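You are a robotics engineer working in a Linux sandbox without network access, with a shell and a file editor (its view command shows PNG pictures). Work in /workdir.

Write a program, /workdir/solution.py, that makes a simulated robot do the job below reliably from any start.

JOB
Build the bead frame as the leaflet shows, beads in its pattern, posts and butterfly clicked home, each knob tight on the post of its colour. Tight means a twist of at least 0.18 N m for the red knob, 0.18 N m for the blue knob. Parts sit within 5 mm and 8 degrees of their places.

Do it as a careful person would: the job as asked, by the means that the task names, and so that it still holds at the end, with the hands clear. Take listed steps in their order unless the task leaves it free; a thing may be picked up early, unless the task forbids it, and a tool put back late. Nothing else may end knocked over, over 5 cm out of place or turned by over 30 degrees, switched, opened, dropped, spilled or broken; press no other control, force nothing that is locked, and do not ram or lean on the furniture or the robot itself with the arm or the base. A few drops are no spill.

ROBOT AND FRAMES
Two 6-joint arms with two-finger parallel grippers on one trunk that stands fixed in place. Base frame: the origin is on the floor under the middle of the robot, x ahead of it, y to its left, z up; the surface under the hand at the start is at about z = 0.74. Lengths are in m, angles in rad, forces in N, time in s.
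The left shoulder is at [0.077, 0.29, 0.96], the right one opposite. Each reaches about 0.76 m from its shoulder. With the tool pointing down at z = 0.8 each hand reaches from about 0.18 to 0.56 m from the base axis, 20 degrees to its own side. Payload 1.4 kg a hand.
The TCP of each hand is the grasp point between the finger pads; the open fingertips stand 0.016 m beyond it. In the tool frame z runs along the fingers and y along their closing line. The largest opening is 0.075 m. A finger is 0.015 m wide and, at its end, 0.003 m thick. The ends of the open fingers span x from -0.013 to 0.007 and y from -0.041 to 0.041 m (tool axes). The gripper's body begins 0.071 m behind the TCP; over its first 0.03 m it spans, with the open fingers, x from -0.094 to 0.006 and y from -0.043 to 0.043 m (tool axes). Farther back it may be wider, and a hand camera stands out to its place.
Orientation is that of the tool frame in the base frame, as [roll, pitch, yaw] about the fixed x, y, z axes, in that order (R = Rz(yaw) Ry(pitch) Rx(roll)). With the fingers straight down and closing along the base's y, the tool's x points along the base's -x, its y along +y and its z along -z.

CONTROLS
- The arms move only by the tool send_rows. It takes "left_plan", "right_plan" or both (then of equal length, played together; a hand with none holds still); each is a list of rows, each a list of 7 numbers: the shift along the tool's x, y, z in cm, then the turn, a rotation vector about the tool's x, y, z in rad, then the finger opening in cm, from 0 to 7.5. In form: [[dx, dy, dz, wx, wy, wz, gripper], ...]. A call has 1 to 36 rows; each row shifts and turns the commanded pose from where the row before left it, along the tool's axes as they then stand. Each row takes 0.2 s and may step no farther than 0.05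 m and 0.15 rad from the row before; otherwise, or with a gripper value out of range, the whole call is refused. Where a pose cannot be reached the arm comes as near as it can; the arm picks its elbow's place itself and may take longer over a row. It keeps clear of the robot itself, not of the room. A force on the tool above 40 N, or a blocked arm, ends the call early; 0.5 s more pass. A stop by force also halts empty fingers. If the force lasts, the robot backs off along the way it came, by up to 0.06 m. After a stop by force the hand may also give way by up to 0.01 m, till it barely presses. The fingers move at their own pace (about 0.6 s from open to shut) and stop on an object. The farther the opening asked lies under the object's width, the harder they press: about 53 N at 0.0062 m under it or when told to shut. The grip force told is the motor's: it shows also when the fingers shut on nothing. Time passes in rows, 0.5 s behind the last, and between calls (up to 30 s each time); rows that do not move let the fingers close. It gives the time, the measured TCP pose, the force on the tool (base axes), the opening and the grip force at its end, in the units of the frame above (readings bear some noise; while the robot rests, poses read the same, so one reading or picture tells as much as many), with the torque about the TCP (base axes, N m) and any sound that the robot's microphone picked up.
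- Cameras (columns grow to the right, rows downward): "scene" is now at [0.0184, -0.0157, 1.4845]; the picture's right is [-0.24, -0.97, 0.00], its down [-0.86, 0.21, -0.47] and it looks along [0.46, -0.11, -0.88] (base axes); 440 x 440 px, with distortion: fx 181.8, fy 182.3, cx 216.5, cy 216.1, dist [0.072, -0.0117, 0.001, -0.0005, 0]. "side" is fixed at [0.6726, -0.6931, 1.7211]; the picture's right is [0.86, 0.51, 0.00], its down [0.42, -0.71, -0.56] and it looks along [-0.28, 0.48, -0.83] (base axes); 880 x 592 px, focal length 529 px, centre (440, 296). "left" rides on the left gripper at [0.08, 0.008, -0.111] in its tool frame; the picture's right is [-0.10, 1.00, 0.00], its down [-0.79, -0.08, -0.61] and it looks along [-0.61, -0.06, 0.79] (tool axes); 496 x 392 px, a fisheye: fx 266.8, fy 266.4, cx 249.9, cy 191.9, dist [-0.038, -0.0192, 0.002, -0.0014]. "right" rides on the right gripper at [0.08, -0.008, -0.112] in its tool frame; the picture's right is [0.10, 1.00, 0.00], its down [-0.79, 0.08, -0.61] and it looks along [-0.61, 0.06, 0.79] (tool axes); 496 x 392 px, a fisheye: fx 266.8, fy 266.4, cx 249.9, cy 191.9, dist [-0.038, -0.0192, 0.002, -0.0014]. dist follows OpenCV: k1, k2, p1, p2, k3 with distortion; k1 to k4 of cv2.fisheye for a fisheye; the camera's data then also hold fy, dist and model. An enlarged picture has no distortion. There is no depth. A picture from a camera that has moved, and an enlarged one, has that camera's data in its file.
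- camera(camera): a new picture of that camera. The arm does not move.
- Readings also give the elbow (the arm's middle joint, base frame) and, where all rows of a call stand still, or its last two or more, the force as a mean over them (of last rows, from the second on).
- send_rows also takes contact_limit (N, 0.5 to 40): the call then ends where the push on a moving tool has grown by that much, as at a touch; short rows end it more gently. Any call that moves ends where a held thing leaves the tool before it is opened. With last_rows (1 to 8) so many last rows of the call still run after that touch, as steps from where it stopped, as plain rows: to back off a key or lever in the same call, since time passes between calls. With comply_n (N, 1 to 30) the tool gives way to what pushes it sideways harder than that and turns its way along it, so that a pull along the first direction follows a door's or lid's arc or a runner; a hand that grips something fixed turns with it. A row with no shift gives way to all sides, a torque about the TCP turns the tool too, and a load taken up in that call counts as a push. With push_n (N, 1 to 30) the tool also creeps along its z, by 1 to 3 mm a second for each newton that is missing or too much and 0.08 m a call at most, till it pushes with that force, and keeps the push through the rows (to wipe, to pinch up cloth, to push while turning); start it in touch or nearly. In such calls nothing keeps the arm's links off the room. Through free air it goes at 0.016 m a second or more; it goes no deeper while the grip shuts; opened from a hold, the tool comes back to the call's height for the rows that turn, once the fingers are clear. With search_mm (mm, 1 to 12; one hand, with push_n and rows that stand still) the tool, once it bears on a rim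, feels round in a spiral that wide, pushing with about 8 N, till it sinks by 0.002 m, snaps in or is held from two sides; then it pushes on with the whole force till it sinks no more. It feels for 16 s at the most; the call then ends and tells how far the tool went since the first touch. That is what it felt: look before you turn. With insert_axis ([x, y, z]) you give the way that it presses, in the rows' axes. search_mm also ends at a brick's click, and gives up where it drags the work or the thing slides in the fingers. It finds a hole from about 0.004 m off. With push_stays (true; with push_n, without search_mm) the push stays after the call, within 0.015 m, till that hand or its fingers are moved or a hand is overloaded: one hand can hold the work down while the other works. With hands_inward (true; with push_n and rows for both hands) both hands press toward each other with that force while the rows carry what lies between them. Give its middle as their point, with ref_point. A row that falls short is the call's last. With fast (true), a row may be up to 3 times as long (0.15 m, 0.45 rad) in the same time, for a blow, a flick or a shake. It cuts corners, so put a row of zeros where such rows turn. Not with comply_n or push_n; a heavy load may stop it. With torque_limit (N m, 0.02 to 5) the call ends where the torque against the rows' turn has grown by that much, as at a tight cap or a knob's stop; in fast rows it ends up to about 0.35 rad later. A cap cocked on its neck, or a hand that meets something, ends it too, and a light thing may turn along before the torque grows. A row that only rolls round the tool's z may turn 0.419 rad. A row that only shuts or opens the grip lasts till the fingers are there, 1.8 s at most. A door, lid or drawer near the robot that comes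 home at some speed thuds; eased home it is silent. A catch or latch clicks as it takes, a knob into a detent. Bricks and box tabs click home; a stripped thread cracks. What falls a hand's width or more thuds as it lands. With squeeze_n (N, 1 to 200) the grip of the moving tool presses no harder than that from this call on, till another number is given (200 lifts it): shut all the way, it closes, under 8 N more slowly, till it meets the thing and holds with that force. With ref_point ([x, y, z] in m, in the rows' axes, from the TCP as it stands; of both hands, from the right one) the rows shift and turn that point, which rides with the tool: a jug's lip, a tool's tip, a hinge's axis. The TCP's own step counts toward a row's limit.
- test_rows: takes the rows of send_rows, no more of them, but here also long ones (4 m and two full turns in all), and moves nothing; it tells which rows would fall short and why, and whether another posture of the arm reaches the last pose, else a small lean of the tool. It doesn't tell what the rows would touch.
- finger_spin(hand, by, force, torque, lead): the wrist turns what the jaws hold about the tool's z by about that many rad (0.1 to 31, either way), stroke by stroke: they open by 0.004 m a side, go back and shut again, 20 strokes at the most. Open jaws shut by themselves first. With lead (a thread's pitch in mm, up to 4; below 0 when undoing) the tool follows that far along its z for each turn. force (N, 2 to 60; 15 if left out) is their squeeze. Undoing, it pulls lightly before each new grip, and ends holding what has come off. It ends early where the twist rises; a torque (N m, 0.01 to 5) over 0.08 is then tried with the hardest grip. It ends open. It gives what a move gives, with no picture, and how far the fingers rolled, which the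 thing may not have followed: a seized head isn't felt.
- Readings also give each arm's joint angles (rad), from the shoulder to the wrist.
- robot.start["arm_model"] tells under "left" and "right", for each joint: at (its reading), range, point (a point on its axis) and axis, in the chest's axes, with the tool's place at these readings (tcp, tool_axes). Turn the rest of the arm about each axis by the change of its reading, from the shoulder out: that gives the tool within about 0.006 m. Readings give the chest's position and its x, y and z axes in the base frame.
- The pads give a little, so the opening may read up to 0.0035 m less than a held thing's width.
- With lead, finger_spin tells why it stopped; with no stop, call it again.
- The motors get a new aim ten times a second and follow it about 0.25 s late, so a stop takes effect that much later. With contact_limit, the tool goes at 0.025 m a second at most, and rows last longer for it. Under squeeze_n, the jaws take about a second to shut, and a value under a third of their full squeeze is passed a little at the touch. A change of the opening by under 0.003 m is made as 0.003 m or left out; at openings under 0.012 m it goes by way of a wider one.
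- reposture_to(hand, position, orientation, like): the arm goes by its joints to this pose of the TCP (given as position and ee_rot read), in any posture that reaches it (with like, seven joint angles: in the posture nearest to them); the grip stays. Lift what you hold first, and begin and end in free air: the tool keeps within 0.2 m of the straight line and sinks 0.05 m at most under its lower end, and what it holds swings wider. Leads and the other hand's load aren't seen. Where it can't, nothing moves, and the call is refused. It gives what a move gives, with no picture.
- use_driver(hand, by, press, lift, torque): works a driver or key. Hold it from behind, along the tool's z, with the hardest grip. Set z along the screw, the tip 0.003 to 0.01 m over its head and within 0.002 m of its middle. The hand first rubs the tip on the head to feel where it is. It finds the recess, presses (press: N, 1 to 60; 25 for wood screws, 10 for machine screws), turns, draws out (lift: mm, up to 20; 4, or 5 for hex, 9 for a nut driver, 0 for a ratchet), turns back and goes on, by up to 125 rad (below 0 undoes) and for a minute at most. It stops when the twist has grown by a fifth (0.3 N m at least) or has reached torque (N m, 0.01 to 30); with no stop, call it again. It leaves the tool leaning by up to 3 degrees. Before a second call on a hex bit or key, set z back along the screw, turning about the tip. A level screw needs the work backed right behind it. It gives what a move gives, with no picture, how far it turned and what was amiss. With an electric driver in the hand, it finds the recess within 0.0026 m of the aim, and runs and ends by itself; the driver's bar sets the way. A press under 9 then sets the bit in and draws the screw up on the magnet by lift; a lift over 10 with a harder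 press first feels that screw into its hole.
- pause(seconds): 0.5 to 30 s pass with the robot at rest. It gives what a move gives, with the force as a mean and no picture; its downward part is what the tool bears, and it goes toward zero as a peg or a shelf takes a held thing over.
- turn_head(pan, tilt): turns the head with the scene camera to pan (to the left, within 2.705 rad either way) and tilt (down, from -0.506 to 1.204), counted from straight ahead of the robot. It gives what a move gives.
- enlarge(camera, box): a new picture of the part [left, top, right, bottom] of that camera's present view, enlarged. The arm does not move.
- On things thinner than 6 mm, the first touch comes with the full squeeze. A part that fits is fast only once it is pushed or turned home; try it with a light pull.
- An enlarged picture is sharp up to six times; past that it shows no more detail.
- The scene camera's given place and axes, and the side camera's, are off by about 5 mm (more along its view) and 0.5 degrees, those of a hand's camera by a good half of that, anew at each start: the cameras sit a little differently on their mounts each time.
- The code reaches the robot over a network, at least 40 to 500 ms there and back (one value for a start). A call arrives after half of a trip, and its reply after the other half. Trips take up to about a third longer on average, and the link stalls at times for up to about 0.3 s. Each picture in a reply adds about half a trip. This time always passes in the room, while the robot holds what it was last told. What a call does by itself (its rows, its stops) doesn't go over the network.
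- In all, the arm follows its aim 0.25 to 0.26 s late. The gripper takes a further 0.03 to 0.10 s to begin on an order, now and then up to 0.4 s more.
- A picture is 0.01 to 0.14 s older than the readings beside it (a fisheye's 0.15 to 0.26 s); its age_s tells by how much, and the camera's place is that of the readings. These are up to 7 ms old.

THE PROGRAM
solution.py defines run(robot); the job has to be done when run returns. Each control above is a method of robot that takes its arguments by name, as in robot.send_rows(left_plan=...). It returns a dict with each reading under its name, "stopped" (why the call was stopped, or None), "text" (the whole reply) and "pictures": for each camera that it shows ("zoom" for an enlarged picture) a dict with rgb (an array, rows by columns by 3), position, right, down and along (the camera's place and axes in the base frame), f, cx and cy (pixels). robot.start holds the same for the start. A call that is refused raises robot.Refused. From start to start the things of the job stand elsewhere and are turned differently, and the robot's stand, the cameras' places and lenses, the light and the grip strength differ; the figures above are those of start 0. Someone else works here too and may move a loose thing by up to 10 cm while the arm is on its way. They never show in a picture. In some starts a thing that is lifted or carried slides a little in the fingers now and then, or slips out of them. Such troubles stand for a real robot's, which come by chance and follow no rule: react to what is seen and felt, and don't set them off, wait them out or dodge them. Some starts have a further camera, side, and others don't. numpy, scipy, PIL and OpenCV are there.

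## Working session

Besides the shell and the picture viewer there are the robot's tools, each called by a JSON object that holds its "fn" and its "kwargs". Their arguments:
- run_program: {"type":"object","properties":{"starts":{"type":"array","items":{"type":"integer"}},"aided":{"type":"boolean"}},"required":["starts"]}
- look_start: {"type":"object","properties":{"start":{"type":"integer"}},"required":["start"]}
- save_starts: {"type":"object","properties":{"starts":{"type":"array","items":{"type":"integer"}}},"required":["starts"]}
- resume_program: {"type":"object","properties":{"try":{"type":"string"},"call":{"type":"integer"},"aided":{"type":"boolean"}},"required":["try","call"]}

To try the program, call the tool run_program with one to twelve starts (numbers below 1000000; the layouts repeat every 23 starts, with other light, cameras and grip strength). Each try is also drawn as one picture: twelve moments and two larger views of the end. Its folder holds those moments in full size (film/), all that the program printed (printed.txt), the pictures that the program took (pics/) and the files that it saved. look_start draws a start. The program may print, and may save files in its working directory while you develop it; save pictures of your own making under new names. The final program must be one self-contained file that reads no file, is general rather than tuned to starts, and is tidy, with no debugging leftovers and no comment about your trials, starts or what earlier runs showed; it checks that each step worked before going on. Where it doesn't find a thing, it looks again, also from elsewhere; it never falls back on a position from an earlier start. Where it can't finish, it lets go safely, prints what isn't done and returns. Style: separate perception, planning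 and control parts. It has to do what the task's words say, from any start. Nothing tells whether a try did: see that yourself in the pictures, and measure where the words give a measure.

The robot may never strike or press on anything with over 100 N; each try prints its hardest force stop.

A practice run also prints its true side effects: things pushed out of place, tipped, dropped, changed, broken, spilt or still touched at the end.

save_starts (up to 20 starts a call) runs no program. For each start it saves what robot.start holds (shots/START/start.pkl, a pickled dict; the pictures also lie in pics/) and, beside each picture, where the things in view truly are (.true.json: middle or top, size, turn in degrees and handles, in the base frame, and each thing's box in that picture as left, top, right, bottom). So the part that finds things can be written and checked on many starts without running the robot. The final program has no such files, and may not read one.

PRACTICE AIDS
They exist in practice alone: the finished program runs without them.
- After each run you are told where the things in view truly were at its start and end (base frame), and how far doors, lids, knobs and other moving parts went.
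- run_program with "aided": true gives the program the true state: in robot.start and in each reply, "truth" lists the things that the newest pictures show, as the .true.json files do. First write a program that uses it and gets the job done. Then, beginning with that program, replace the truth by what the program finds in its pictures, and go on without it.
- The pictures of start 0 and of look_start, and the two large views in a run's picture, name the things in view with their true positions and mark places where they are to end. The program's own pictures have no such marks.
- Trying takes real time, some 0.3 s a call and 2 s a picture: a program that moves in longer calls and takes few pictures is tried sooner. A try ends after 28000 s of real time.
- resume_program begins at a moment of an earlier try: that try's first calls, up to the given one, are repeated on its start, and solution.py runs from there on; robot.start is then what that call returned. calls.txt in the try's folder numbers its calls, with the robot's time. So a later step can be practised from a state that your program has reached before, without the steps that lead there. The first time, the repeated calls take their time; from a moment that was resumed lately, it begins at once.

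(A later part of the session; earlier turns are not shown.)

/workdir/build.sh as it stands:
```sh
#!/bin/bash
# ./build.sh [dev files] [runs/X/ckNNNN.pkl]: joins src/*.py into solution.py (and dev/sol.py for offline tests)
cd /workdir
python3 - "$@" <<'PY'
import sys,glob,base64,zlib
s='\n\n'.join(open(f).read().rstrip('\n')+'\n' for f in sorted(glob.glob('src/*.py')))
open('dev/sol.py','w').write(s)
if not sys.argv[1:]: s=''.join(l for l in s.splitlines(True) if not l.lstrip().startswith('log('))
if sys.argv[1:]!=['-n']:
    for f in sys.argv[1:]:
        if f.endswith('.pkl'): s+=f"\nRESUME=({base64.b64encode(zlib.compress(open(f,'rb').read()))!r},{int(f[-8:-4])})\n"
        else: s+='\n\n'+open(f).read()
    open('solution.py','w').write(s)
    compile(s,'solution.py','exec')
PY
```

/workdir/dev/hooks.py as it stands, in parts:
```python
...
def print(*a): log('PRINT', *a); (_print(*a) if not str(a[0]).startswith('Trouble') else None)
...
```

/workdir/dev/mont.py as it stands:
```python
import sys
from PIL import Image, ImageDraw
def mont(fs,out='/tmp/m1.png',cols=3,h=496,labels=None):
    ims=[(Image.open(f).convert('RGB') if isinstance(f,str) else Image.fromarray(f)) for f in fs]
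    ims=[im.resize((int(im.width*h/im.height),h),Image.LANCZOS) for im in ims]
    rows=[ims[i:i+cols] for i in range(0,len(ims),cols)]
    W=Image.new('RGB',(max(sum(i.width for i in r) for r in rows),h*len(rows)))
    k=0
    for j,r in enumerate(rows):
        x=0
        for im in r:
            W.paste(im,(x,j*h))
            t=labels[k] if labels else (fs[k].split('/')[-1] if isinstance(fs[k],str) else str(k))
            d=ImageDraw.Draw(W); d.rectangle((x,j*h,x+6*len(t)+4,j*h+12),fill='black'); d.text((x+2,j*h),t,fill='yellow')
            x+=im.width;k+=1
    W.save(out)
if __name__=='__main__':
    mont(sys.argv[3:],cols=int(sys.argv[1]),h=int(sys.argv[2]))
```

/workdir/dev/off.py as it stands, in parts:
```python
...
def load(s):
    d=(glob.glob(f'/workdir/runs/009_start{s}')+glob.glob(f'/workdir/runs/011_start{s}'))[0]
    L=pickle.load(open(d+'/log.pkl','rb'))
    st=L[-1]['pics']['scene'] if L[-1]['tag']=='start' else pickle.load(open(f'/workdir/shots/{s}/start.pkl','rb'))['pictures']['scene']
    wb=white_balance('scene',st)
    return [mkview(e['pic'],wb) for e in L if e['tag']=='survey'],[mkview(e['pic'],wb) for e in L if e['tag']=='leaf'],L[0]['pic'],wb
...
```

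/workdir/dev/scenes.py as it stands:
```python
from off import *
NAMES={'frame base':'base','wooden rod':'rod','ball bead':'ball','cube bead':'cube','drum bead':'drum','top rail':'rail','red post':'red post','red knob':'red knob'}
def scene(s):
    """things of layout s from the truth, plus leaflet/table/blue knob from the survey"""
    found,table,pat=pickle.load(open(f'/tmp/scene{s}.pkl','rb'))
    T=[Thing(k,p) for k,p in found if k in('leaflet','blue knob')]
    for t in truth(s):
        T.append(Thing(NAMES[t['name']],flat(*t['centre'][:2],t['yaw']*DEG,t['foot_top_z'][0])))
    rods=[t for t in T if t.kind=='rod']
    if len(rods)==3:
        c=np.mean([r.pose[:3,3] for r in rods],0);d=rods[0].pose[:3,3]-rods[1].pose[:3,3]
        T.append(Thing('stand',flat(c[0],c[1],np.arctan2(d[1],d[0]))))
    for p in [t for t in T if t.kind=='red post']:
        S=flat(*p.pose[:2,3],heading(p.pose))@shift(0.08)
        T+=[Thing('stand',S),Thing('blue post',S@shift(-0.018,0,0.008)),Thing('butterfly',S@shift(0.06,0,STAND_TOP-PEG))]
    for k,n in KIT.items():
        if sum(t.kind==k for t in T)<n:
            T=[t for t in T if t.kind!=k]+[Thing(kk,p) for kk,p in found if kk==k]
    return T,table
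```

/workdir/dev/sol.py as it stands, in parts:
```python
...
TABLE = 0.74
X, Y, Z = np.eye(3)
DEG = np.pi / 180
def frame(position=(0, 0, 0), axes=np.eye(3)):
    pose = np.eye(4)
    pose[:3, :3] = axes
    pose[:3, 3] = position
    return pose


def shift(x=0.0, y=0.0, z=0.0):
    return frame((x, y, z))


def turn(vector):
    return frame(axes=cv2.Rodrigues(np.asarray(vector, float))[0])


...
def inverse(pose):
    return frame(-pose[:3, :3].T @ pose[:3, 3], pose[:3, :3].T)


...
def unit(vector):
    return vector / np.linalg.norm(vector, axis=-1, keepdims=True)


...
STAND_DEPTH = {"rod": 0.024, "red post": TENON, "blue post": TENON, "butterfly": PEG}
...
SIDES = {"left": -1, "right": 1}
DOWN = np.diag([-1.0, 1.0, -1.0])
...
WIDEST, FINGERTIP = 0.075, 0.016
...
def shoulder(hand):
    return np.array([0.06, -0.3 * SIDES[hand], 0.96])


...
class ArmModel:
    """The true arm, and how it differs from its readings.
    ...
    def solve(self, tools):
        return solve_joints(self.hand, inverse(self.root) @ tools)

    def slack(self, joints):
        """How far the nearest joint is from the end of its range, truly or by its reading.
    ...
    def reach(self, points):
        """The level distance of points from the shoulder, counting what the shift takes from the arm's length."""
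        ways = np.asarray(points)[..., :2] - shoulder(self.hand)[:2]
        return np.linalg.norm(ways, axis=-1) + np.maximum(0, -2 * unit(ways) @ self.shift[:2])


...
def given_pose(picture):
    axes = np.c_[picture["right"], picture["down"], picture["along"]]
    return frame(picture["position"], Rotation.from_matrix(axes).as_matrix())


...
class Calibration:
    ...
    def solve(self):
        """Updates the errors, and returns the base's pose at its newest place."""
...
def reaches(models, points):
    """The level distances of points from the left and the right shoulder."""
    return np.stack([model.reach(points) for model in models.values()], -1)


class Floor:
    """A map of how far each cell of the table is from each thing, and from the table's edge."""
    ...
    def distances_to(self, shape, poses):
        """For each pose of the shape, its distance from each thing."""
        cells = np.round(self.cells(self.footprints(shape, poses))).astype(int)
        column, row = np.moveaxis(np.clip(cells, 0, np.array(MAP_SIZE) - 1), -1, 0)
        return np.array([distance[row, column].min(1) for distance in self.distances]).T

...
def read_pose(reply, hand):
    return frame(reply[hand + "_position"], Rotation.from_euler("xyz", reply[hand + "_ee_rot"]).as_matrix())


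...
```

```bash
cd /workdir && cat src/e_survey.py; cat dev/hooks.py; cat dev/ck.py; cat dev/ed.py
```

```text
# ======================================================================================
# Perception: finding the table, the leaflet and the parts in a view from above.
# ======================================================================================

CELL = 0.003
MAP_CORNER, MAP_SIZE = np.array([0.09, -1.02]), (280, 560)        # columns run along x, rows along y
LOOKING_DOWN = np.c_[-Y, -X, -Z]


def top_view(views, pixel=0.0012):
    """Joins views into one that looks straight down on the table."""
    eye = views[0].eye
    far = MAP_CORNER + np.array(MAP_SIZE) * CELL + (0.15, 0.1)
    size = tuple(int(n) for n in ((far - MAP_CORNER + (0, 0.1)) / pixel)[::-1])
    return stitch(views, LOOKING_DOWN, (eye[2] - TABLE) / pixel, ((far - eye[:2]) / pixel)[::-1], size)


def map_points(height):
    x, y = np.meshgrid(*(corner + CELL * np.arange(n) for corner, n in zip(MAP_CORNER, MAP_SIZE)))
    return np.stack([x, y, np.full(x.shape, height)], -1)


def level_map(view, image, height):
    """The image, laid out on the level plane at this height."""
    return sample(image, view.pixels(map_points(height)))


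def find_table(view):
    """The lowest and highest x and y of the table top, from its long straight edges. Its far edge is out of reach."""
    xs, ys = (corner + CELL * np.arange(n) for corner, n in zip(MAP_CORNER, MAP_SIZE))
    shade, seen = np.log(level_map(view, view.rgb, TABLE) + 8), level_map(view, view.valid, TABLE) > 0.99
    by_y, by_x = (np.linalg.norm(np.gradient(shade, axis=axis), axis=2) * seen for axis in (0, 1))
    sides = np.percentile(by_y[:, (xs > 0.27) & (xs < 0.8)], 40, axis=1)
    right, left = ys[np.argmax(sides * (ys < -0.35))], ys[np.argmax(sides * (ys > 0.1))]
    front = np.median(by_x[np.abs(ys + 0.1) < 0.4], axis=0)
    return np.array([(xs[np.argmax(front * (xs > 0.15) * (xs < 0.35))], right), (xs[-1], left)])


def rating(view, thing, others, fit):
    """From about 0 to 1: how well the thing at its pose explains the view."""
    colour, visible = colour_match(view, thing, others)
    return fit.support * min(1.0, colour / 0.8) * min(1.0, 0.5 + 1.5 * visible, fit.seen / 12) + 0.15 * (
        hole_match(view, thing, others) - bool(thing.shape.holes)) / 2


def lying_doubt(pose, shape, place, yaw):
    return spread(pose, (place, place, 0.002), (0.01, 0.01, yaw), pivot=apply(pose, shape.centre))


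def grounded(pose, guess, shape, eye):
    """A fitted pose, slid along the line of sight to the height of the guess, and with the guess's tilt."""
    centre, height = apply(pose, shape.centre), apply(guess, shape.centre)[2]
    axes = turn(Z * difference(pose, guess)[5])[:3, :3] @ guess[:3, :3]
    return frame(eye + (centre - eye) * (height - eye[2]) / (centre[2] - eye[2]), axes) @ frame(-shape.centre)


def guesses_on_table(view, kind, rests, known, table):
    """Poses on the table at which the kind's colour fills its footprint and ends around it."""
    shape, guesses = SHAPES[kind], []
    colour = shape.solids[0].colour
    covered = np.max([view.tint(other) for other in TINTS if other != colour], axis=0)
    evidence = np.maximum(view.tint(colour), 0.3 * covered)
    for body in bodies_of(known) + view.blinds:
        paint(view.size, view.silhouette(*body), 0.0 if body[1].colour in (colour, None) else 0.3, evidence)
    places = map_points(TABLE)[..., :2]
    on_table = ((places > table[0] - 0.01) & (places < table[1] + 0.01)).all(-1)
    for rest in rests:
        corners = apply(rest, np.vstack([solid.corners for solid in shape.solids if solid.colour == colour]))
        low, high = corners[:, 2].min(), corners[:, 2].max()
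        filled = np.min([level_map(view, evidence, TABLE + low + (high - low) * t) for t in (0.2, 0.5, 0.8)], axis=0)
        half = int(np.linalg.norm(corners[:, :2], axis=1).max() / CELL) + 5
        oblong = np.ptp(corners[:, 0]) > 1.5 * np.ptp(corners[:, 1])
        yaws = np.linspace(0, np.pi, min(2 * half, 60), endpoint=False) if oblong else np.zeros(1)
        merits = []
        for yaw in yaws:
            footprint = cv2.convexHull((apply(turn(Z * yaw), corners)[:, :2] / CELL + half).astype(np.float32))
            inside = paint(np.full(2, 2 * half + 1), footprint[:, 0], 1)
            rim = cv2.dilate(inside, np.ones((7, 7))) - cv2.dilate(inside, np.ones((3, 3)))
            merits.append(cv2.filter2D(filled, -1, inside / inside.sum() - rim / rim.sum(), borderType=cv2.BORDER_CONSTANT))
        merit = np.max(merits, axis=0) * on_table
        for _ in range(KIT[kind] + 2):
            row, column = np.unravel_index(np.argmax(merit), merit.shape)
            if merit[row, column] < 0.25:
                break
            yaw = yaws[np.argmax([layer[row, column] for layer in merits])]
            if oblong:
                turns = (0, np.pi) if len(shape.twins) < 48 else (0,)
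            elif rest[2, 2] ** 2 > 0.5:
                turns = np.arange(3 if shape.order < 24 else 1) * 120 * DEG / shape.order
            else:
                turns = np.arange(0, 180 if len(shape.twins) > shape.order else 360, 30) * DEG
            guesses += [flat(*places[row, column], yaw + extra) @ rest for extra in turns]
            cv2.circle(merit, (int(column), int(row)), max(8, half // 3), 0, -1)
    return guesses


def guesses_in_stands(view, kind, known):
    """Upright poses along the middle of the stands at which the kind's colour shows."""
    guesses = []
    for stand in (thing for thing in known if thing.kind == "stand"):
        poses = [stand.pose @ shift(x, 0, STAND_TOP - STAND_DEPTH[kind]) for x in np.arange(-0.09, 0.091, 0.005)]
        merits = np.array([colour_match(view, Thing(kind, pose))[0] for pose in poses])
        for _ in range(KIT[kind]):
            best = np.argmax(np.convolve(merits, (0.3, 1, 0.3), "same"))
            if merits[best] > 0.4:
                guesses.append(poses[best])
            merits[max(0, best - 6):best + 7] = 0
    return guesses


def overlaps(thing, others):
    points = apply(thing.pose, thing.shape.skin)
    return any(solid.distance(apply(inverse(pose), points)).min() < -0.007 for pose, solid in bodies_of(others))


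def find_kind(view, kind, count, known, table, fallen=False, least=0.5):
    """Up to count things of this kind in the view, other than the known ones; with fallen, in any rest."""
    shape, others, rated = SHAPES[kind], bodies_of(known), []
    rests = [rest for rest in shape.rests if fallen or lean(rest) == 0]
    guesses = [(pose, known) for pose in guesses_on_table(view, kind, rests, known, table)]
    if kind in STAND_DEPTH:
        guesses += [(pose, [thing for thing in known if thing.kind != "stand"]) for pose in guesses_in_stands(view, kind, known)]
    for pose, apart in guesses:
        fit = fit_outline([view], shape.solids, pose, lying_doubt(pose, shape, 0.005, 0.3), others, 4.0)
        thing = Thing(kind, fit.pose)
        if fit.support > 0.3 and not overlaps(thing, apart):
            thing.merit = rating(view, thing, others, fit) + 0.05 * (lean(pose) == 0)
            thing.pose = grounded(fit.pose, pose, shape, view.eye)
            rated.append(thing)
    found = []
    for thing in sorted(rated, key=lambda thing: -thing.merit):
        if thing.merit > least and len(found) < count and not overlaps(thing, found) and all(
                np.linalg.norm(thing.centre - other.centre) > 0.012 for other in found):
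            found.append(thing)
    return found


def still_there(view, thing, others):
    """Whether the view does not speak against a known thing; it is measured anew if it shows well."""
    shape, others = thing.shape, bodies_of(others)
    fit = fit_outline([view], shape.solids, thing.pose, lying_doubt(thing.pose, shape, 0.004, 0.1), others, 5.0)
    colour, visible = colour_match(view, thing, others)
    if rating(view, Thing(thing.kind, fit.pose), others, fit) > 0.55 and visible > 0.5:
        thing.pose = grounded(fit.pose, thing.pose, shape, view.eye)
        return True
    return visible < 0.15 or colour > 0.6 and (fit.support > 0.45 or fit.seen < 12)


def find_frame(view, solids, pose, others, table):
    """The pose of the base with the solids built on it, sought first where it was and then farther off; or None."""
    def guesses():
        yield level(pose), 0.004
        for angle in (0, 12, -12, 24, -24, 36, -36):
            yield level(pose) @ turn(Z * angle * DEG), 0.04
        for guess in guesses_on_table(view, "base", SHAPES["base"].rests, others, table):
            yield guess, 0.02

    best = None
    for start, place in guesses():
        fit = locate([view], solids, start, spread(start, (place, place, 0.001), (0.002, 0.002, 0.12)), bodies_of(others))
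        best = fit if best is None or fit.merit > best.merit else best
        if best.merit > 0.75:
            break
    return level(best.pose) if best.merit > 0.5 else None


def find_kit(view, known, table, fallen=False):
    """The known things, and as many of the kit's other parts as the view shows."""
    things = list(known)
    for least in (0.35, 0.5):
        for kind, count in KIT.items():
            things = [thing for thing in things if thing in known or thing.kind != kind or thing.merit > 0.8]
            missing = count - sum(thing.kind == kind for thing in things)
            if missing:
                things += find_kind(view, kind, missing, things, table, fallen, least if kind == "stand" else 0.5)
    return things


# Marks that every leaflet has, in millimetres from its upper left corner: (left, top, right, bottom, darkness).
LEAFLET_MARKS = (
    [(13, 6, 90, 24, 0.55), (100, 6, 196, 24, 0.55), (263, 205, 344, 214, 0.35), (268, 243, 405, 263, 0.55),
     (272, 223, 291, 283, 0.75), (381, 223, 401, 283, 0.75), (146, 214, 155, 259, 0.8), (214, 224, 223, 269, 0.8),
     (163, 231, 206, 262, 0.55), (176, 212, 193, 224, 0.6), (47, 236, 69, 253, 0.6)]
    + [(x, y, x + 7, y + 14, 0.6) for x in (10, 111, 212, 313) for y in (31, 118)] + [(10, 205, 17, 219, 0.6)]
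    + [(8, y - 1, 412, y + 1, 0.2) for y in (30, 116, 203, 290)]
    + [(x - 1, 30, x + 1, y, 0.2) for x, y in ((8.5, 290), (109, 290), (210, 203), (311, 203), (411.5, 290))]
    + [(259.5, 203, 261.5, 290, 0.2)])
LEAFLET_BARS = [((15, 71), (102, 86), 11), ((143, 222), (225, 233), 9), ((140, 261), (228, 273), 11),
                ((230, 143), (290, 152), 7)]
# Where the beads are drawn, by layer and rod: in the finished frame, and in the step that adds them.
LEAFLET_BEADS = np.array([[[(168.5, 256.5), (184.5, 259.5), (200.5, 262.0)],
                           [(168.5, 248.0), (184.5, 250.5), (200.5, 253.0)],
                           [(168.5, 239.0), (184.5, 241.0), (200.5, 243.5)]],
                          [[(244.5, 69.0), (260.0, 72.0), (276.0, 74.0)],
                           [(346.0, 61.0), (361.5, 63.0), (377.0, 66.0)],
                           [(43.5, 146.0), (58.0, 147.0), (72.5, 149.0)]]])


def leaflet_template():
    ink = np.zeros((297, 420), np.float32)
    for left, top, right, bottom, darkness in LEAFLET_MARKS:
        ink[int(top):int(bottom), int(left):int(right)] = darkness
    for start, end, thickness in LEAFLET_BARS:
        cv2.line(ink, start, end, 0.7, thickness)
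    return ink


def sheet_picture(view, image, pose, step, margin=0.0):
    """The image on the leaflet's plane, step metres to the pixel, with a margin at either side."""
    corner = (0, SHEET[0] / 2 + margin - step / 2, SHEET[1] - step / 2, 1)
    plane = (inverse(view.pose) @ pose @ SHEET_POSE)[:3] @ np.c_[(0, -step, 0, 0), (0, 0, -step, 0), corner]
    size = round((SHEET[0] + 2 * margin) / step), round(SHEET[1] / step)
    return cv2.warpPerspective(image, view.lens @ plane, size, flags=cv2.INTER_LINEAR | cv2.WARP_INVERSE_MAP)


def ink_of(view, width):
    """How much darker each pixel is than the paper around it."""
    grey = view.rgb.mean(2)
    paper = cv2.morphologyEx(grey, cv2.MORPH_CLOSE, np.ones((width, width)))
    return 1 - (grey + 1) / (paper + 1)


def find_leaflet(view):
    """The leaflet's pose, and how well its print matches there."""
    ink = ink_of(view, int(0.04 * view.focal))
    blurred = cv2.GaussianBlur(ink, (0, 0), 0.002 * view.focal)
    template = cv2.resize(leaflet_template(), (70, 50), interpolation=cv2.INTER_AREA)
    best = (-1, None)
    for yaw, distance in itertools.product(np.arange(-32, 33, 4) * DEG, np.arange(0.45, 0.86, 0.008)):
        pose = turn(Z * yaw) @ flat(distance, 0, 0)
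        strip = sheet_picture(view, blurred, pose, 0.006, 0.6)
        strip[:, ::2] += 0.03                                   # so that blank stretches match nothing
        match = cv2.matchTemplate(strip, template, cv2.TM_CCOEFF_NORMED)[0]
        if match.max() > best[0]:
            best = match.max(), pose @ shift(y=0.6 - 0.006 * np.argmax(match))
    return best[1], best[0]


def read_pattern(view, pose):
    """The kinds of the beads by layer and rod, or None if the print is unclear; also the refined pose."""
    template = cv2.GaussianBlur(leaflet_template(), (0, 0), 1.5)
    ink = cv2.GaussianBlur(ink_of(view, int(0.04 * view.focal)), (0, 0), 0.0012 * view.focal)

    def placed(step):
        return nudged(pose, np.r_[step[:3], 0, 0, step[3] * 4])

    def mismatch(step):
        seen = sheet_picture(view, ink, placed(step), 0.001)
        return np.r_[(seen - template)[::2, ::2].ravel(), 100 * step[2]]

    pose = placed(least_squares(lambda x: mismatch(x - 1), np.ones(4), diff_step=5e-4, max_nfev=15, x_scale=0.01).x - 1)
    sheet = sheet_picture(view, view.rgb, pose, 0.001)
    votes = np.zeros(LEAFLET_BEADS.shape[:3] + (3,))
    for index in np.ndindex(*votes.shape[:3]):
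        u, v = np.round(LEAFLET_BEADS[index]).astype(int)
        around = sheet[v - 25:v + 26, u - 25:u + 26].reshape(-1, 3)
        paper = around[around.sum(1) > np.percentile(around.sum(1), 80)].mean(0) + 1
        x, y = chroma(sheet[v - 2:v + 3, u - 3:u + 4] / paper * 150)
        for k, hue in enumerate(np.array([-3, 42, 135]) * DEG):
            votes[index][k] = np.mean((np.cos(np.arctan2(y, x) - hue) > np.cos((22, 22, 45)[k] * DEG)) * (np.hypot(x, y) > 0.06))
    votes = votes.sum(0)
    kinds = np.array(list(BEAD_COLOURS))[votes.argmax(-1)]
    ranked = np.sort(votes, -1)
    clear = (ranked[..., 2] - ranked[..., 1]).min() > 0.4 and all((kinds == kind).sum() == 3 for kind in BEAD_COLOURS)
    return (kinds.tolist() if clear else None), pose
# ---------------- dev hooks (not part of the final program) ----------------
import pickle, time, traceback, base64, zlib
from PIL import Image
np.set_printoptions(precision=4, suppress=True, linewidth=200)
LOGF = open('log.txt', 'w'); CALLS = [0, 0.0]; VIEWS = []
def log(*a):
    if a == ('',): return
    LOGF.write(f'[{CALLS[0]} {CALLS[1]:.0f}s] ' + ' '.join(str(x) for x in a) + '\n'); LOGF.flush()
def mm(d): return '(' + ' '.join(f'{v*1000:.1f}' for v in d[:3]) + ' | ' + ' '.join(f'{v/DEG:.1f}' for v in d[3:]) + ')'
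class Spy:
    def __init__(s, r): s.__dict__['r'] = r
    def __getattr__(s, n):
        f = getattr(s.r, n)
        if n in ('start', 'Refused'): return f
        def g(**k):
            r = f(**k); CALLS[0] += 1; CALLS[1] = r.get('t', CALLS[1])
            if 'truth' in r: watch(r['truth'])
            extra = [l for l in r['text'].split('\n') if l and not l.startswith(('left', 'right', 't:', 'chest', 'head'))]
            opts = {a: b for a, b in k.items() if not a.endswith('_plan') and a != 'insert_axis'}
            if n not in ('enlarge', 'camera', 'turn_head') and (extra or r['stopped']):
                h = k.get('hand') or ('left' if 'left_plan' in k else 'right')
                log('  call', n, h, opts, 'F', r.get(h + '_ft_force'), 'w', r.get(h + '_width'), ' / '.join(extra)[:420])
            return r
        return g
_fit = fit_outline; QUIET = [False]
def overlay(view, solids, poses):
    im = np.ascontiguousarray(np.clip(view.rgb, 0, 255).astype(np.uint8))
    for pose, col in poses:
        for s in solids:
            if view.local(apply(pose, s.corners))[:, 2].min() > 0.01:
                cv2.polylines(im, [np.round(np.clip(view.silhouette(pose, s), -3000, 3000) * 8).astype(np.int32)], True, col, 1, cv2.LINE_AA, 3)
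    return im
def kind_of(solids):
    return next((k for k, s in SHAPES.items() if solids[0] is s.solids[0]), '?')
def keep(view, tag, **k):
    VIEWS.append(dict(tag=tag, rgb=np.clip(view.raw, 0, 255).astype(np.uint8), focal=view.focal, middle=view.middle, pose=view.pose, **k))
    pickle.dump(VIEWS, open('views.pkl', 'wb'))
_vinit = View.__init__
def vinit(s, rgb, *a, **k): _vinit(s, rgb, *a, **k); s.raw = rgb
View.__init__ = vinit
def traced(cls, *names):
    for n in names:
        def wrap(f, n=n):
            def g(s, *a, **k):
                log(n, *[getattr(x, 'kind', getattr(x, 'hand', '')) for x in a]); return f(s, *a, **k)
            return g
        setattr(cls, n, wrap(getattr(cls, n)))
def checkpoint(w, tag=''):
    class P(pickle.Pickler):
        def persistent_id(s, o):
            if isinstance(o, Spy): return 'robot'
            if isinstance(o, Shape): return next(k for k, v in SHAPES.items() if v is o)
            if isinstance(o, type) and o.__name__ in globals(): return 'class ' + o.__name__
    import io
    for l in w.cameras.lenses.values(): l['rgb'] = np.zeros(l['rgb'].shape[:2] + (0,), np.uint8)
    f = io.BytesIO(); P(f, 2).dump(w); open(f'ck{CALLS[0]:04d}.pkl', 'wb').write(f.getvalue()); log('CHECKPOINT', tag)
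def restore(robot, blob, call):
    import io
    class U(pickle.Unpickler):
        def persistent_load(s, k): return robot if k == 'robot' else globals()[k[6:]] if k.startswith('class ') else SHAPES[k]
    CALLS[0] = call
    return U(io.BytesIO(zlib.decompress(base64.b64decode(blob)))).load()
def snap(w, name, points, pad, tag):
    v = w.cameras.look(name, points, pad); Image.fromarray(np.clip(v.raw, 0, 255).astype(np.uint8)).save(f's{CALLS[0]:04d}_{tag}.jpg', quality=90); return v
_locate = locate
def locate(views, solids, pose, doubt, others=(), turns=(0,)):
    f = _locate(views, solids, pose, doubt, others, turns); k = kind_of(solids)
    log('  fit', k, len(views), mm(difference(f.pose, pose)), f'sup {f.support:.2f} mer {f.merit:.2f} n {f.seen:.0f}')
    pics(f'f{CALLS[0]:04d}_{k.replace(" ", "")}.jpg', [overlay(v, solids, [(pose, (255, 0, 255)), (f.pose, (0, 255, 255))]) for v in views])
    return f
def pics(name, ims):
    h = max(i.shape[0] for i in ims); Image.fromarray(np.hstack([np.pad(i, ((0, h - i.shape[0]), (0, 0), (0, 0))) for i in ims])).save(name, quality=85)
RESUME = None
TRACEF = open('trace.txt', 'w'); _finish = Arm.finish
def finish(s, reply, options):
    r = read_pose(reply, s.hand)
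    TRACEF.write(f"[{CALLS[0]}] {s.hand} at {r[:3,3].round(4)} read-cmd {mm(difference(r, s.command))} trim {mm(s.trim)} F {reply[s.hand+'_ft_force']} M {reply[s.hand+'_moment']} w {reply[s.hand+'_width']} {'PUSH' if 'push_n' in options else ''} {'STOP' if reply['stopped'] else ''}\n"); TRACEF.flush()
    return _finish(s, reply, options)
Arm.finish = finish
_refine = Workshop.refine
def refine(s, name, solids, pose, others, doubt, start, otherwise=None, also=()):
    views = s.cameras.close_ups(name, [(start, solid) for solid in solids], others); views = views and [*views, *also]
    f = views and fit_outline(views, solids, pose, doubt, others, 8.0, start); k = kind_of(solids)
    if f:
        log('  refine', k, len(views), mm(difference(f.pose, start)), f'sup {f.support:.2f} mer {f.merit:.2f} n {f.seen:.0f} z {f.pose[2,3]:.4f}')
        pics(f'r{CALLS[0]:04d}_{k.replace(" ", "")}.jpg', [overlay(v, solids, [(f.pose, (0, 255, 255))]) for v in views])
    return f.pose if f and f.support > 0.55 else otherwise
Workshop.refine = refine
def side_snap(w, points, tag, pad=0.0):
    if not hasattr(side_snap, 'p'): side_snap.p = w.robot.camera(camera='side')['pictures']['side']
    p = side_snap.p; v = View(p['rgb'], p['f'], (p['cx'], p['cy']), given_pose(p)); px = v.pixels(points)
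    c = (px.min(0)+px.max(0))/2; h = max(np.ptp(px, axis=0).max()/2, 40)
    z = w.robot.enlarge(camera='side', box=[int(x) for x in (*c-h, *c+h)])['pictures']['zoom']
    Image.fromarray(z['rgb']).save(f's{CALLS[0]:04d}_{tag}.jpg', quality=92)
TRUTH = {}
def watch(things):
    for name in {t['name'] for t in things}:
        for t in (t for t in things if t['name'] == name):
            c = np.array(t['centre']); known = TRUTH.setdefault(name, [])
            if not any(np.linalg.norm(c - k) < 0.004 for k in known):
                known.append(c)
                if CALLS[0] > 30: log('    truth', name, t['centre'], 'yaw', t.get('yaw'), 'tilt', t.get('tilt'))
_print = print
def print(*a): log('PRINT', *a); (_print(*a) if not str(a[0]).startswith('Trouble') else None)
_cal = Workshop.calibrate
def calibrate(s, count):
    _cal(s, count); log('  calibrated', len(s.cameras.calibration.sightings), *[(h, (m.errors[:6] / DEG).round(1).tolist(), (m.shift * 1000).round().tolist()) for h, m in s.models.items()])
    if count == 3: checkpoint(s, 'ready')
Workshop.calibrate = calibrate
_build = Job.build
def build(s, step):
    log('BUILD', s.done, step.kind); _build(s, step); s.done += 1; checkpoint(s, 'built %d' % s.done); s.done -= 1
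Job.build = build
traced(Workshop, 'take', 'draw_nearer', 'put_down', 'recover', 'look_again', 'calibrate')
traced(Job, 'hover', 'set_up_base', 'empty_hand')
_la = Workshop.look_again
def look_again(s):
    old = list(s.things); _la(s)
    log('  gone', [(t.kind, t.centre.round(3).tolist()) for t in old if t not in s.things], 'new', [(t.kind, t.centre.round(3).tolist(), round(lean(t.pose) / DEG), round(t.merit, 2)) for t in s.things if t not in old],
        'missing', [k for k, n in KIT.items() if sum(t.kind == k for t in s.things) < n], 'base', s.base.pose[:2, 3], round(heading(s.base.pose) / DEG, 1))
    top = LAST_TOP[0]; im = np.ascontiguousarray(np.clip(top.rgb, 0, 255).astype(np.uint8))
    for b in bodies_of(s.things): cv2.polylines(im, [np.round(np.clip(top.silhouette(*b), -3000, 3000) * 8).astype(np.int32)], True, (0, 255, 255), 1, cv2.LINE_AA, 3)
    Image.fromarray(im).save(f't{CALLS[0]:04d}_top.jpg', quality=88)
Workshop.look_again = look_again
LAST_TOP = [None]; _top_view = top_view
def top_view(*a, **k): LAST_TOP[0] = _top_view(*a, **k); return LAST_TOP[0]
_take = Workshop.take
def take(s, plan):
    t = plan.thing.pose @ plan.grasp
    log('  plan', plan.hand, plan.thing.kind, plan.thing.centre.round(3), 'slant', round(np.arccos(-t[2, 2]) / DEG), 'cost', round(plan.cost, 1), 'to', plan.end[:3, 3].round(3)); return _take(s, plan)
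Workshop.take = take
_run = run
def run(robot):
    t0 = time.time()
    try:
        if RESUME:
            job = restore(Spy(robot), *RESUME)
            job.__dict__.setdefault('site', job.base.pose)
            if 'patch' in globals(): patch(job)
            try:
                for step in job.steps[job.done:]:
                    job.persist(job.build, step); job.done += 1
            except Trouble as trouble: print('Giving up', trouble)
            job.wind_up()
        else: _run(Spy(robot))
    except Exception:
        log(traceback.format_exc()); _print(traceback.format_exc()[-400:])
    log('real', round(time.time() - t0), 'cpu', round(time.process_time()))
from off import *
import sol,io
class Spy: pass
def ck(f):
    class U(pickle.Unpickler):
        def persistent_load(s,k): return None if k=='robot' else getattr(sol,k[6:]) if k.startswith('class ') else SHAPES[k]
    w=U(open(f,'rb')).load()
    for m in w.models.values():
        if not hasattr(m,'shift'): m.set_errors(m.errors)
    return w
from PIL import Image
def pic(w,f,hand):
    p=json.load(open(f+'.json'));rgb=np.array(Image.open(f+'.png').convert('RGB'))
    rd=given_pose(p);bl=[]
    if hand!='scene':
        a=w.arms[hand];a.reading=rd@inverse(a.model.given_mount);rd=solve_joints(hand,a.reading);bl=[(a.pose,s) for s in gripper_solids(a.width)]
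        if a.load: a.load.thing.pose=a.pose@a.load.pose
    return View(rgb*w.cameras.gains[hand],p['f'],(p['cx']-.5,p['cy']-.5),w.cameras.calibration.camera_pose(hand,rd),bl)
def mm(d): return '(' + ' '.join(f'{v*1000:.1f}' for v in d[:3]) + ' | ' + ' '.join(f'{v/DEG:.1f}' for v in d[3:]) + ')'
def picfile(run,call):
    """the picture of this call number"""
    calls=[int(l.split()[0]) for l in open(f'/workdir/runs/{run}/calls.txt') if 'enlarge' in l]
    fs=sorted(glob.glob(f'/workdir/runs/{run}/pics/*_zoom.png'),key=lambda f:int(os.path.basename(f).split('_')[0]))
    return fs[calls[-len(fs):].index(call)][:-4]
def rawpic(run,call,name='scene'):
    """view of a call without calibration"""
    wb=white_balance(name,{'rgb':np.array(Image.open(f'/workdir/runs/{run}/pics/000_{name}.png').convert('RGB'))})
    f=picfile(run,call);p=json.load(open(f+'.json'))
    return View(np.array(Image.open(f+'.png').convert('RGB'))*wb,p['f'],(p['cx']-.5,p['cy']-.5),given_pose(p))
def sub(f,a,b,n=1):
    s=open(f).read(); assert s.count(a)>=1,(f,a); open(f,'w').write(s.replace(a,b,n))
def between(f,a,b,new):
    s=open(f).read(); i=s.index(a); j=s.index(b,i) if b else len(s); open(f,'w').write(s[:i]+new+s[j:])
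A,B,C,D,E,P,G,H,J=['/workdir/src/'+n+'.py' for n in 'a_geometry b_parts c_robot d_vision e_survey f_planning g_control h_workshop i_job'.split()]
```

```bash
cd /workdir/dev && ./../build.sh -n; cat mock.py; cat off.py; ls /tmp/*.pkl | head -40; ls ../shots | head -40
```

```text
"""kinematic mock of the whole job: mock.py [-e SEED] [-j JITTER] [-v] layouts"""
from scenes import *
import sol,argparse,traceback,builtins
ap=argparse.ArgumentParser();ap.add_argument('-e',type=int,default=0);ap.add_argument('-j',type=float,default=0);ap.add_argument('-v',action='store_true')
ap.add_argument('-d',default='');ap.add_argument('-4',dest='j4',type=float);ap.add_argument('L',nargs='*',type=int);A=ap.parse_args()
PAT=[['ball','cube','drum'],['drum','ball','cube'],['cube','drum','ball']]
START=pickle.load(open('/workdir/shots/0/start.pkl','rb'));OUT=[];sol.log=lambda *a:None;sol.mm=lambda d:'';sol.traceback=traceback
class R:
    start=START
    class Refused(Exception): pass
def say(*a):
    s=' '.join(map(str,a));OUT.append('!'+s.replace('Trouble: ',''))
sol.print=say
def send(s,commands,**o):
    s.command=s.reading=commands[-1];s.width=s.opening if s.opening else getattr(s,'next_width',0)
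    if s.load: s.load.thing.pose=s.pose@s.load.pose
    return {'stopped':None,s.hand+'_moment':[0,0,1]}
Arm.send=send
def seen(w,name,solids,pose,others):
    if name=='scene': return 99
    c=w.cameras;cam=c.pose(name);P=apply(pose,np.vstack([s.bounds for s in solids]));ray=unit(unit(P-cam[:3,3]).mean(0))
    half=np.clip(np.arccos((unit(P-cam[:3,3])@ray).min())*.8+.014/np.linalg.norm(P.mean(0)-cam[:3,3]),42/267,196/267)
    x=unit(np.cross(cam[:3,1],ray));ax=np.c_[x,np.cross(ray,x),ray]
    v=View(np.zeros((496,496,3)),248/np.tan(half),(248,248),frame(cam[:3,3],ax),c.blinds(name));o=outline(v,[(pose,s) for s in solids],others+v.blinds)[0]
    return int((unit(o-cam[:3,3])@cam[:3,2]>np.cos(60*DEG)).sum()/1.5) if len(o) else 0
def measure(w,name,solids,pose,others,*a,**k):
    n=seen(w,name,solids,pose,others)
    k=next((k for k,s in SHAPES.items() if solids[0] is s.solids[0]),'?')
    if n<10 and sys._getframe(2).f_code.co_name!='aim_at_rod': OUT.append(f'(blind {k} {sys._getframe(2).f_code.co_name})')
    return pose if n>=10 else None
Workshop.measure=measure;Workshop.refine=lambda w,name,solids,pose,*a,**k:pose
Workshop.head_views=lambda w,t:[1];Workshop.calibrate=lambda w,n:None
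Workshop.look_again=lambda w:[w.park(a) for a in w.arms.values()]
def desc(p):
    t0=p.thing.pose@p.grasp;return f"{p.thing.kind.split()[-1][:4]}:{p.hand[0].upper()}{np.degrees(np.arccos(-t0[2,2])):.0f}"
_take=Workshop.take
def take(w,p): w.arms[p.hand].next_width=p.width-.0015;OUT.append(desc(p));return _take(w,p)
Workshop.take=take
_put=Workshop.put_down
def put(w,a,p): OUT.append(f'~({p[0,3]:.2f},{p[1,3]:.2f})');return _put(w,a,p)
Workshop.put_down=put
_dn=Workshop.draw_nearer
def dn(w,t,h,T): w.arms[h].next_width=0;OUT.append(f'DRAG {t.kind} r{w.models[h].reach(t.centre):.3f} s{np.degrees(np.arccos(-T[0,2,2])):.0f} d{gap(T[0],T[-1])[0]:.2f}');return _dn(w,t,h,T)
Workshop.draw_nearer=dn
def bear(w,aim,height,force=5): aim.arm.glide(aim.tool(max(height,aim.step.short)))
Job.bear_down=bear;Job.click_home=lambda *a:None
def screw(w,arm,step):
    for _ in range(2): w.grip_knob(arm,step.part);T=stroke(arm.model,step.part,arm.pose,-1);arm.glide(*T[::2])
    if len(T)<40: OUT.append(f'!short stroke {len(T)}')
    arm.fingers(.05);w.back_away(arm,.03);step.part.seat=step.seat;w.set_base(w.base.pose)
Job.screw_tight=screw
_go=Workshop.go
def go(w,arm,j):
    t=time.time();_go(w,arm,j)
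    if time.time()-t>5: OUT.append(f'(slow path {time.time()-t:.0f})')
Workshop.go=go
def drop(w,kind,rng):
    """lays a loose part of this kind down somewhere near its way"""
    t=w.loose(kind)[0];fl=Floor(w.others(t),w.table)
    for _ in range(500):
        u=rng.uniform();p=flat(*(u*t.centre[:2]+(1-u)*w.base.pose[:2,3]+rng.normal(size=2)*.04),rng.uniform(0,7))@t.shape.rests[rng.integers(len(t.shape.rests)>1,len(t.shape.rests))]
        r,e=fl.room(t.shape,p[None])
        if r.min()>.006 and e[0]>0: t.pose=p;OUT.append(f'DROP {kind} {t.centre[:2].round(2)}');return
def mock(s):
    OUT.clear();rng=np.random.default_rng([s,A.e]);w=Job(R);t0=time.time()
    for h,a in w.arms.items():
        e=ArmModel.EXPECTED.copy()
        if A.e: e[:6]=np.clip(rng.normal(size=6),-2,2)*np.array([.3,.3,.4,2.6,1.5,1.8])*DEG
        if A.j4 is not None: e[3]=A.j4*DEG
        a.model.set_errors(e);a.reading=a.command=a.model.reading(PARKED.copy())
    def survey():
        w.things,w.table=scene(s);w.pattern=PAT;w.base=w.loose('base')[0]
        if A.j:
            d=frame(np.r_[rng.normal(size=2)*A.j*(0.5,1),0])
            for t in w.things: t.pose=d@t.pose
            w.table=w.table+d[:2,3]
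    w.survey=survey
    if A.d:
        _b=w.build;todo=A.d.split(',')
        def build(step):
            k=next((k for k in todo if step.kind.endswith(k)),None)
            if k and len(w.loose(step.kind))==1: todo.remove(k);drop(w,step.kind,rng)
            try: _b(step)
            except Trouble: raise
        w.build=build
    ok='OK'
    try: w.do()
    except Trouble: ok='FAILED at '+(w.steps[w.done].kind if w.steps else '')
    if A.v: print(' '.join(OUT))
    odd=[o for o in OUT if o[0] in '!(D'];odd=[f'{o} x{odd.count(o)}' if odd.count(o)>1 else o for o in dict.fromkeys(odd)]
    print(s,ok,[round(m.shift[0]*1000) for m in w.models.values()],f"site({w.base.pose[0,3]:.2f},{w.base.pose[1,3]:.2f},{heading(w.base.pose)/DEG:.0f})",'moves',sum(o[0]=='~' for o in OUT),odd,f'{time.time()-t0:.0f}s',flush=True)
    return w
if __name__=='__main__':
    for s in A.L or range(23): mock(s)
import os;os.environ['OMP_NUM_THREADS']='1';os.environ['OPENBLAS_NUM_THREADS']='1'
from sol import *
import pickle,time,json,glob,sys
from mont import mont
np.set_printoptions(precision=4,suppress=True,linewidth=200)
def mkview(p,wb): return View(p['rgb']*wb,p['f'],(p['cx']-.5,p['cy']-.5),given_pose(p))
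def load(s):
    d=(glob.glob(f'/workdir/runs/009_start{s}')+glob.glob(f'/workdir/runs/011_start{s}'))[0]
    L=pickle.load(open(d+'/log.pkl','rb'))
    st=L[-1]['pics']['scene'] if L[-1]['tag']=='start' else pickle.load(open(f'/workdir/shots/{s}/start.pkl','rb'))['pictures']['scene']
    wb=white_balance('scene',st)
    return [mkview(e['pic'],wb) for e in L if e['tag']=='survey'],[mkview(e['pic'],wb) for e in L if e['tag']=='leaf'],L[0]['pic'],wb
def truth(s):
    th={}
    for f in glob.glob(f'/workdir/shots/{s%23}/pics/*.true.json'):
        for t in json.load(open(f))['things']: th[(t['name'],tuple(t['centre']))]=t
    return list(th.values())
def draw(view,things,k=1):
    im=np.ascontiguousarray(np.clip(view.rgb,0,255).astype(np.uint8))
    if k!=1: im=cv2.resize(im,None,fx=k,fy=k)
    for t in things:
        for b in (t.bodies() if isinstance(t,Thing) else [t]):
            cv2.polylines(im,[np.round(((np.clip(view.silhouette(*b),-3000,3000)+.5)*k-.5)*8).astype(np.int32)],True,(0,255,255),1,cv2.LINE_AA,3)
    return im
/tmp/cal.pkl
/tmp/cal2.pkl
/tmp/levels.pkl
/tmp/scene0.pkl
/tmp/scene1.pkl
/tmp/scene10.pkl
/tmp/scene11.pkl
/tmp/scene12.pkl
/tmp/scene13.pkl
/tmp/scene14.pkl
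/tmp/scene15.pkl
/tmp/scene16.pkl
/tmp/scene17.pkl
/tmp/scene18.pkl
/tmp/scene19.pkl
/tmp/scene2.pkl
/tmp/scene20.pkl
/tmp/scene21.pkl
/tmp/scene22.pkl
/tmp/scene3.pkl
/tmp/scene4.pkl
/tmp/scene5.pkl
/tmp/scene6.pkl
/tmp/scene7.pkl
/tmp/scene8.pkl
/tmp/scene9.pkl
0
1
10
11
12
13
14
15
16
17
18
19
2
20
21
22
3
4
5
6
7
8
9
```

```bash
cd /workdir/dev && export PYTHONPATH=.:$PYTHONPATH && cat scenes.py && cat > t20.py <<'E'
from scenes import *
START=pickle.load(open('/workdir/shots/0/start.pkl','rb'))
models={h:ArmModel(h,inverse(read_pose(START,h))@given_pose(START['pictures'][h])) for h in SIDES}
for s in range(23):
    things,table=scene(s);o=[]
    for t in things:
        r=reaches(models,t.centre).min()
        if t.kind not in('leaflet','stand') and r>(.60 if t.kind in STAND_DEPTH else .63):
            st=[k for k in things if k.kind=='stand']
            fl=Floor([k for k in things if k is not t and k.kind not in STAND_DEPTH and k.kind!='leaflet'],table)
            h=min(models,key=lambda h:models[h].reach(t.centre));way=unit(np.r_[(shoulder(h)-t.centre)[:2],0])
            free=next((d for d in np.arange(0,.3,.005) if fl.distances_to(t.shape,(frame(way*d)@t.pose)[None]).min()<.005),.3)
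            o.append(f'{t.kind} {r:.3f}{h[0]} free{free:.2f}')
    print(s,'; '.join(o))
m=models['right']
for z in (.015,.025,.037):
  for roll in (0,1.57):
    o=[]
    for sl in (45,50,55,60,65,70,75):
        rs=np.arange(.55,.8,.002)
        T=np.array([frame(np.r_[shoulder('right')[:2]+X[:2]*r,TABLE+z])@turn(-Y*sl*DEG)@frame(axes=DOWN)@turn(Z*roll)@shift(z=-FINGERTIP) for r in rs])
        ok=m.slack(m.solve(T))>.03
        o.append(f'{sl}:{rs[ok].max():.3f}' if ok.any() else f'{sl}:-')
    print('tip z',z,'roll',roll,*o)
E
python3 t20.py
```

```text
from off import *
NAMES={'frame base':'base','wooden rod':'rod','ball bead':'ball','cube bead':'cube','drum bead':'drum','top rail':'rail','red post':'red post','red knob':'red knob'}
def scene(s):
    """things of layout s from the truth, plus leaflet/table/blue knob from the survey"""
    found,table,pat=pickle.load(open(f'/tmp/scene{s}.pkl','rb'))
    T=[Thing(k,p) for k,p in found if k in('leaflet','blue knob')]
    for t in truth(s):
        T.append(Thing(NAMES[t['name']],flat(*t['centre'][:2],t['yaw']*DEG,t['foot_top_z'][0])))
    rods=[t for t in T if t.kind=='rod']
    if len(rods)==3:
        c=np.mean([r.pose[:3,3] for r in rods],0);d=rods[0].pose[:3,3]-rods[1].pose[:3,3]
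        T.append(Thing('stand',flat(c[0],c[1],np.arctan2(d[1],d[0]))))
    for p in [t for t in T if t.kind=='red post']:
        S=flat(*p.pose[:2,3],heading(p.pose))@shift(0.08)
        T+=[Thing('stand',S),Thing('blue post',S@shift(-0.018,0,0.008)),Thing('butterfly',S@shift(0.06,0,STAND_TOP-PEG))]
    for k,n in KIT.items():
        if sum(t.kind==k for t in T)<n:
            T=[t for t in T if t.kind!=k]+[Thing(kk,p) for kk,p in found if kk==k]
    return T,table
0 
1 drum 0.699l free0.12
2 
3 rod 0.613l free0.00; rod 0.637l free0.00; rod 0.668l free0.00
4 drum 0.700l free0.16
5 red knob 0.658r free0.15
6 drum 0.632l free0.07
7 
8 cube 0.655r free0.14; drum 0.661l free0.30; butterfly 0.634r free0.00
9 cube 0.710l free0.14
10 
11 drum 0.677l free0.11; red knob 0.719r free0.24
12 ball 0.673l free0.10
13 rod 0.610l free0.00; rod 0.643l free0.00
14 blue knob 0.651r free0.12
15 blue knob 0.691r free0.12
16 rod 0.624l free0.00
17 drum 0.695l free0.12
18 
19 cube 0.657l free0.10
20 red post 0.602r free0.00; butterfly 0.604r free0.00
21 cube 0.636l free0.07
22 butterfly 0.608r free0.00
tip z 0.015 roll 0 45:0.684 50:0.702 55:0.718 60:0.734 65:0.746 70:0.754 75:0.762
tip z 0.015 roll 1.57 45:0.714 50:0.728 55:0.740 60:0.750 65:0.756 70:0.760 75:0.762
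tip z 0.025 roll 0 45:0.684 50:0.702 55:0.720 60:0.734 65:0.746 70:0.756 75:0.764
tip z 0.025 roll 1.57 45:0.714 50:0.728 55:0.740 60:0.750 65:0.758 70:0.762 75:0.764
tip z 0.037 roll 0 45:0.684 50:0.702 55:0.720 60:0.734 65:0.748 70:0.758 75:0.766
tip z 0.037 roll 1.57 45:0.714 50:0.730 55:0.742 60:0.752 65:0.760 70:0.766 75:0.768
```

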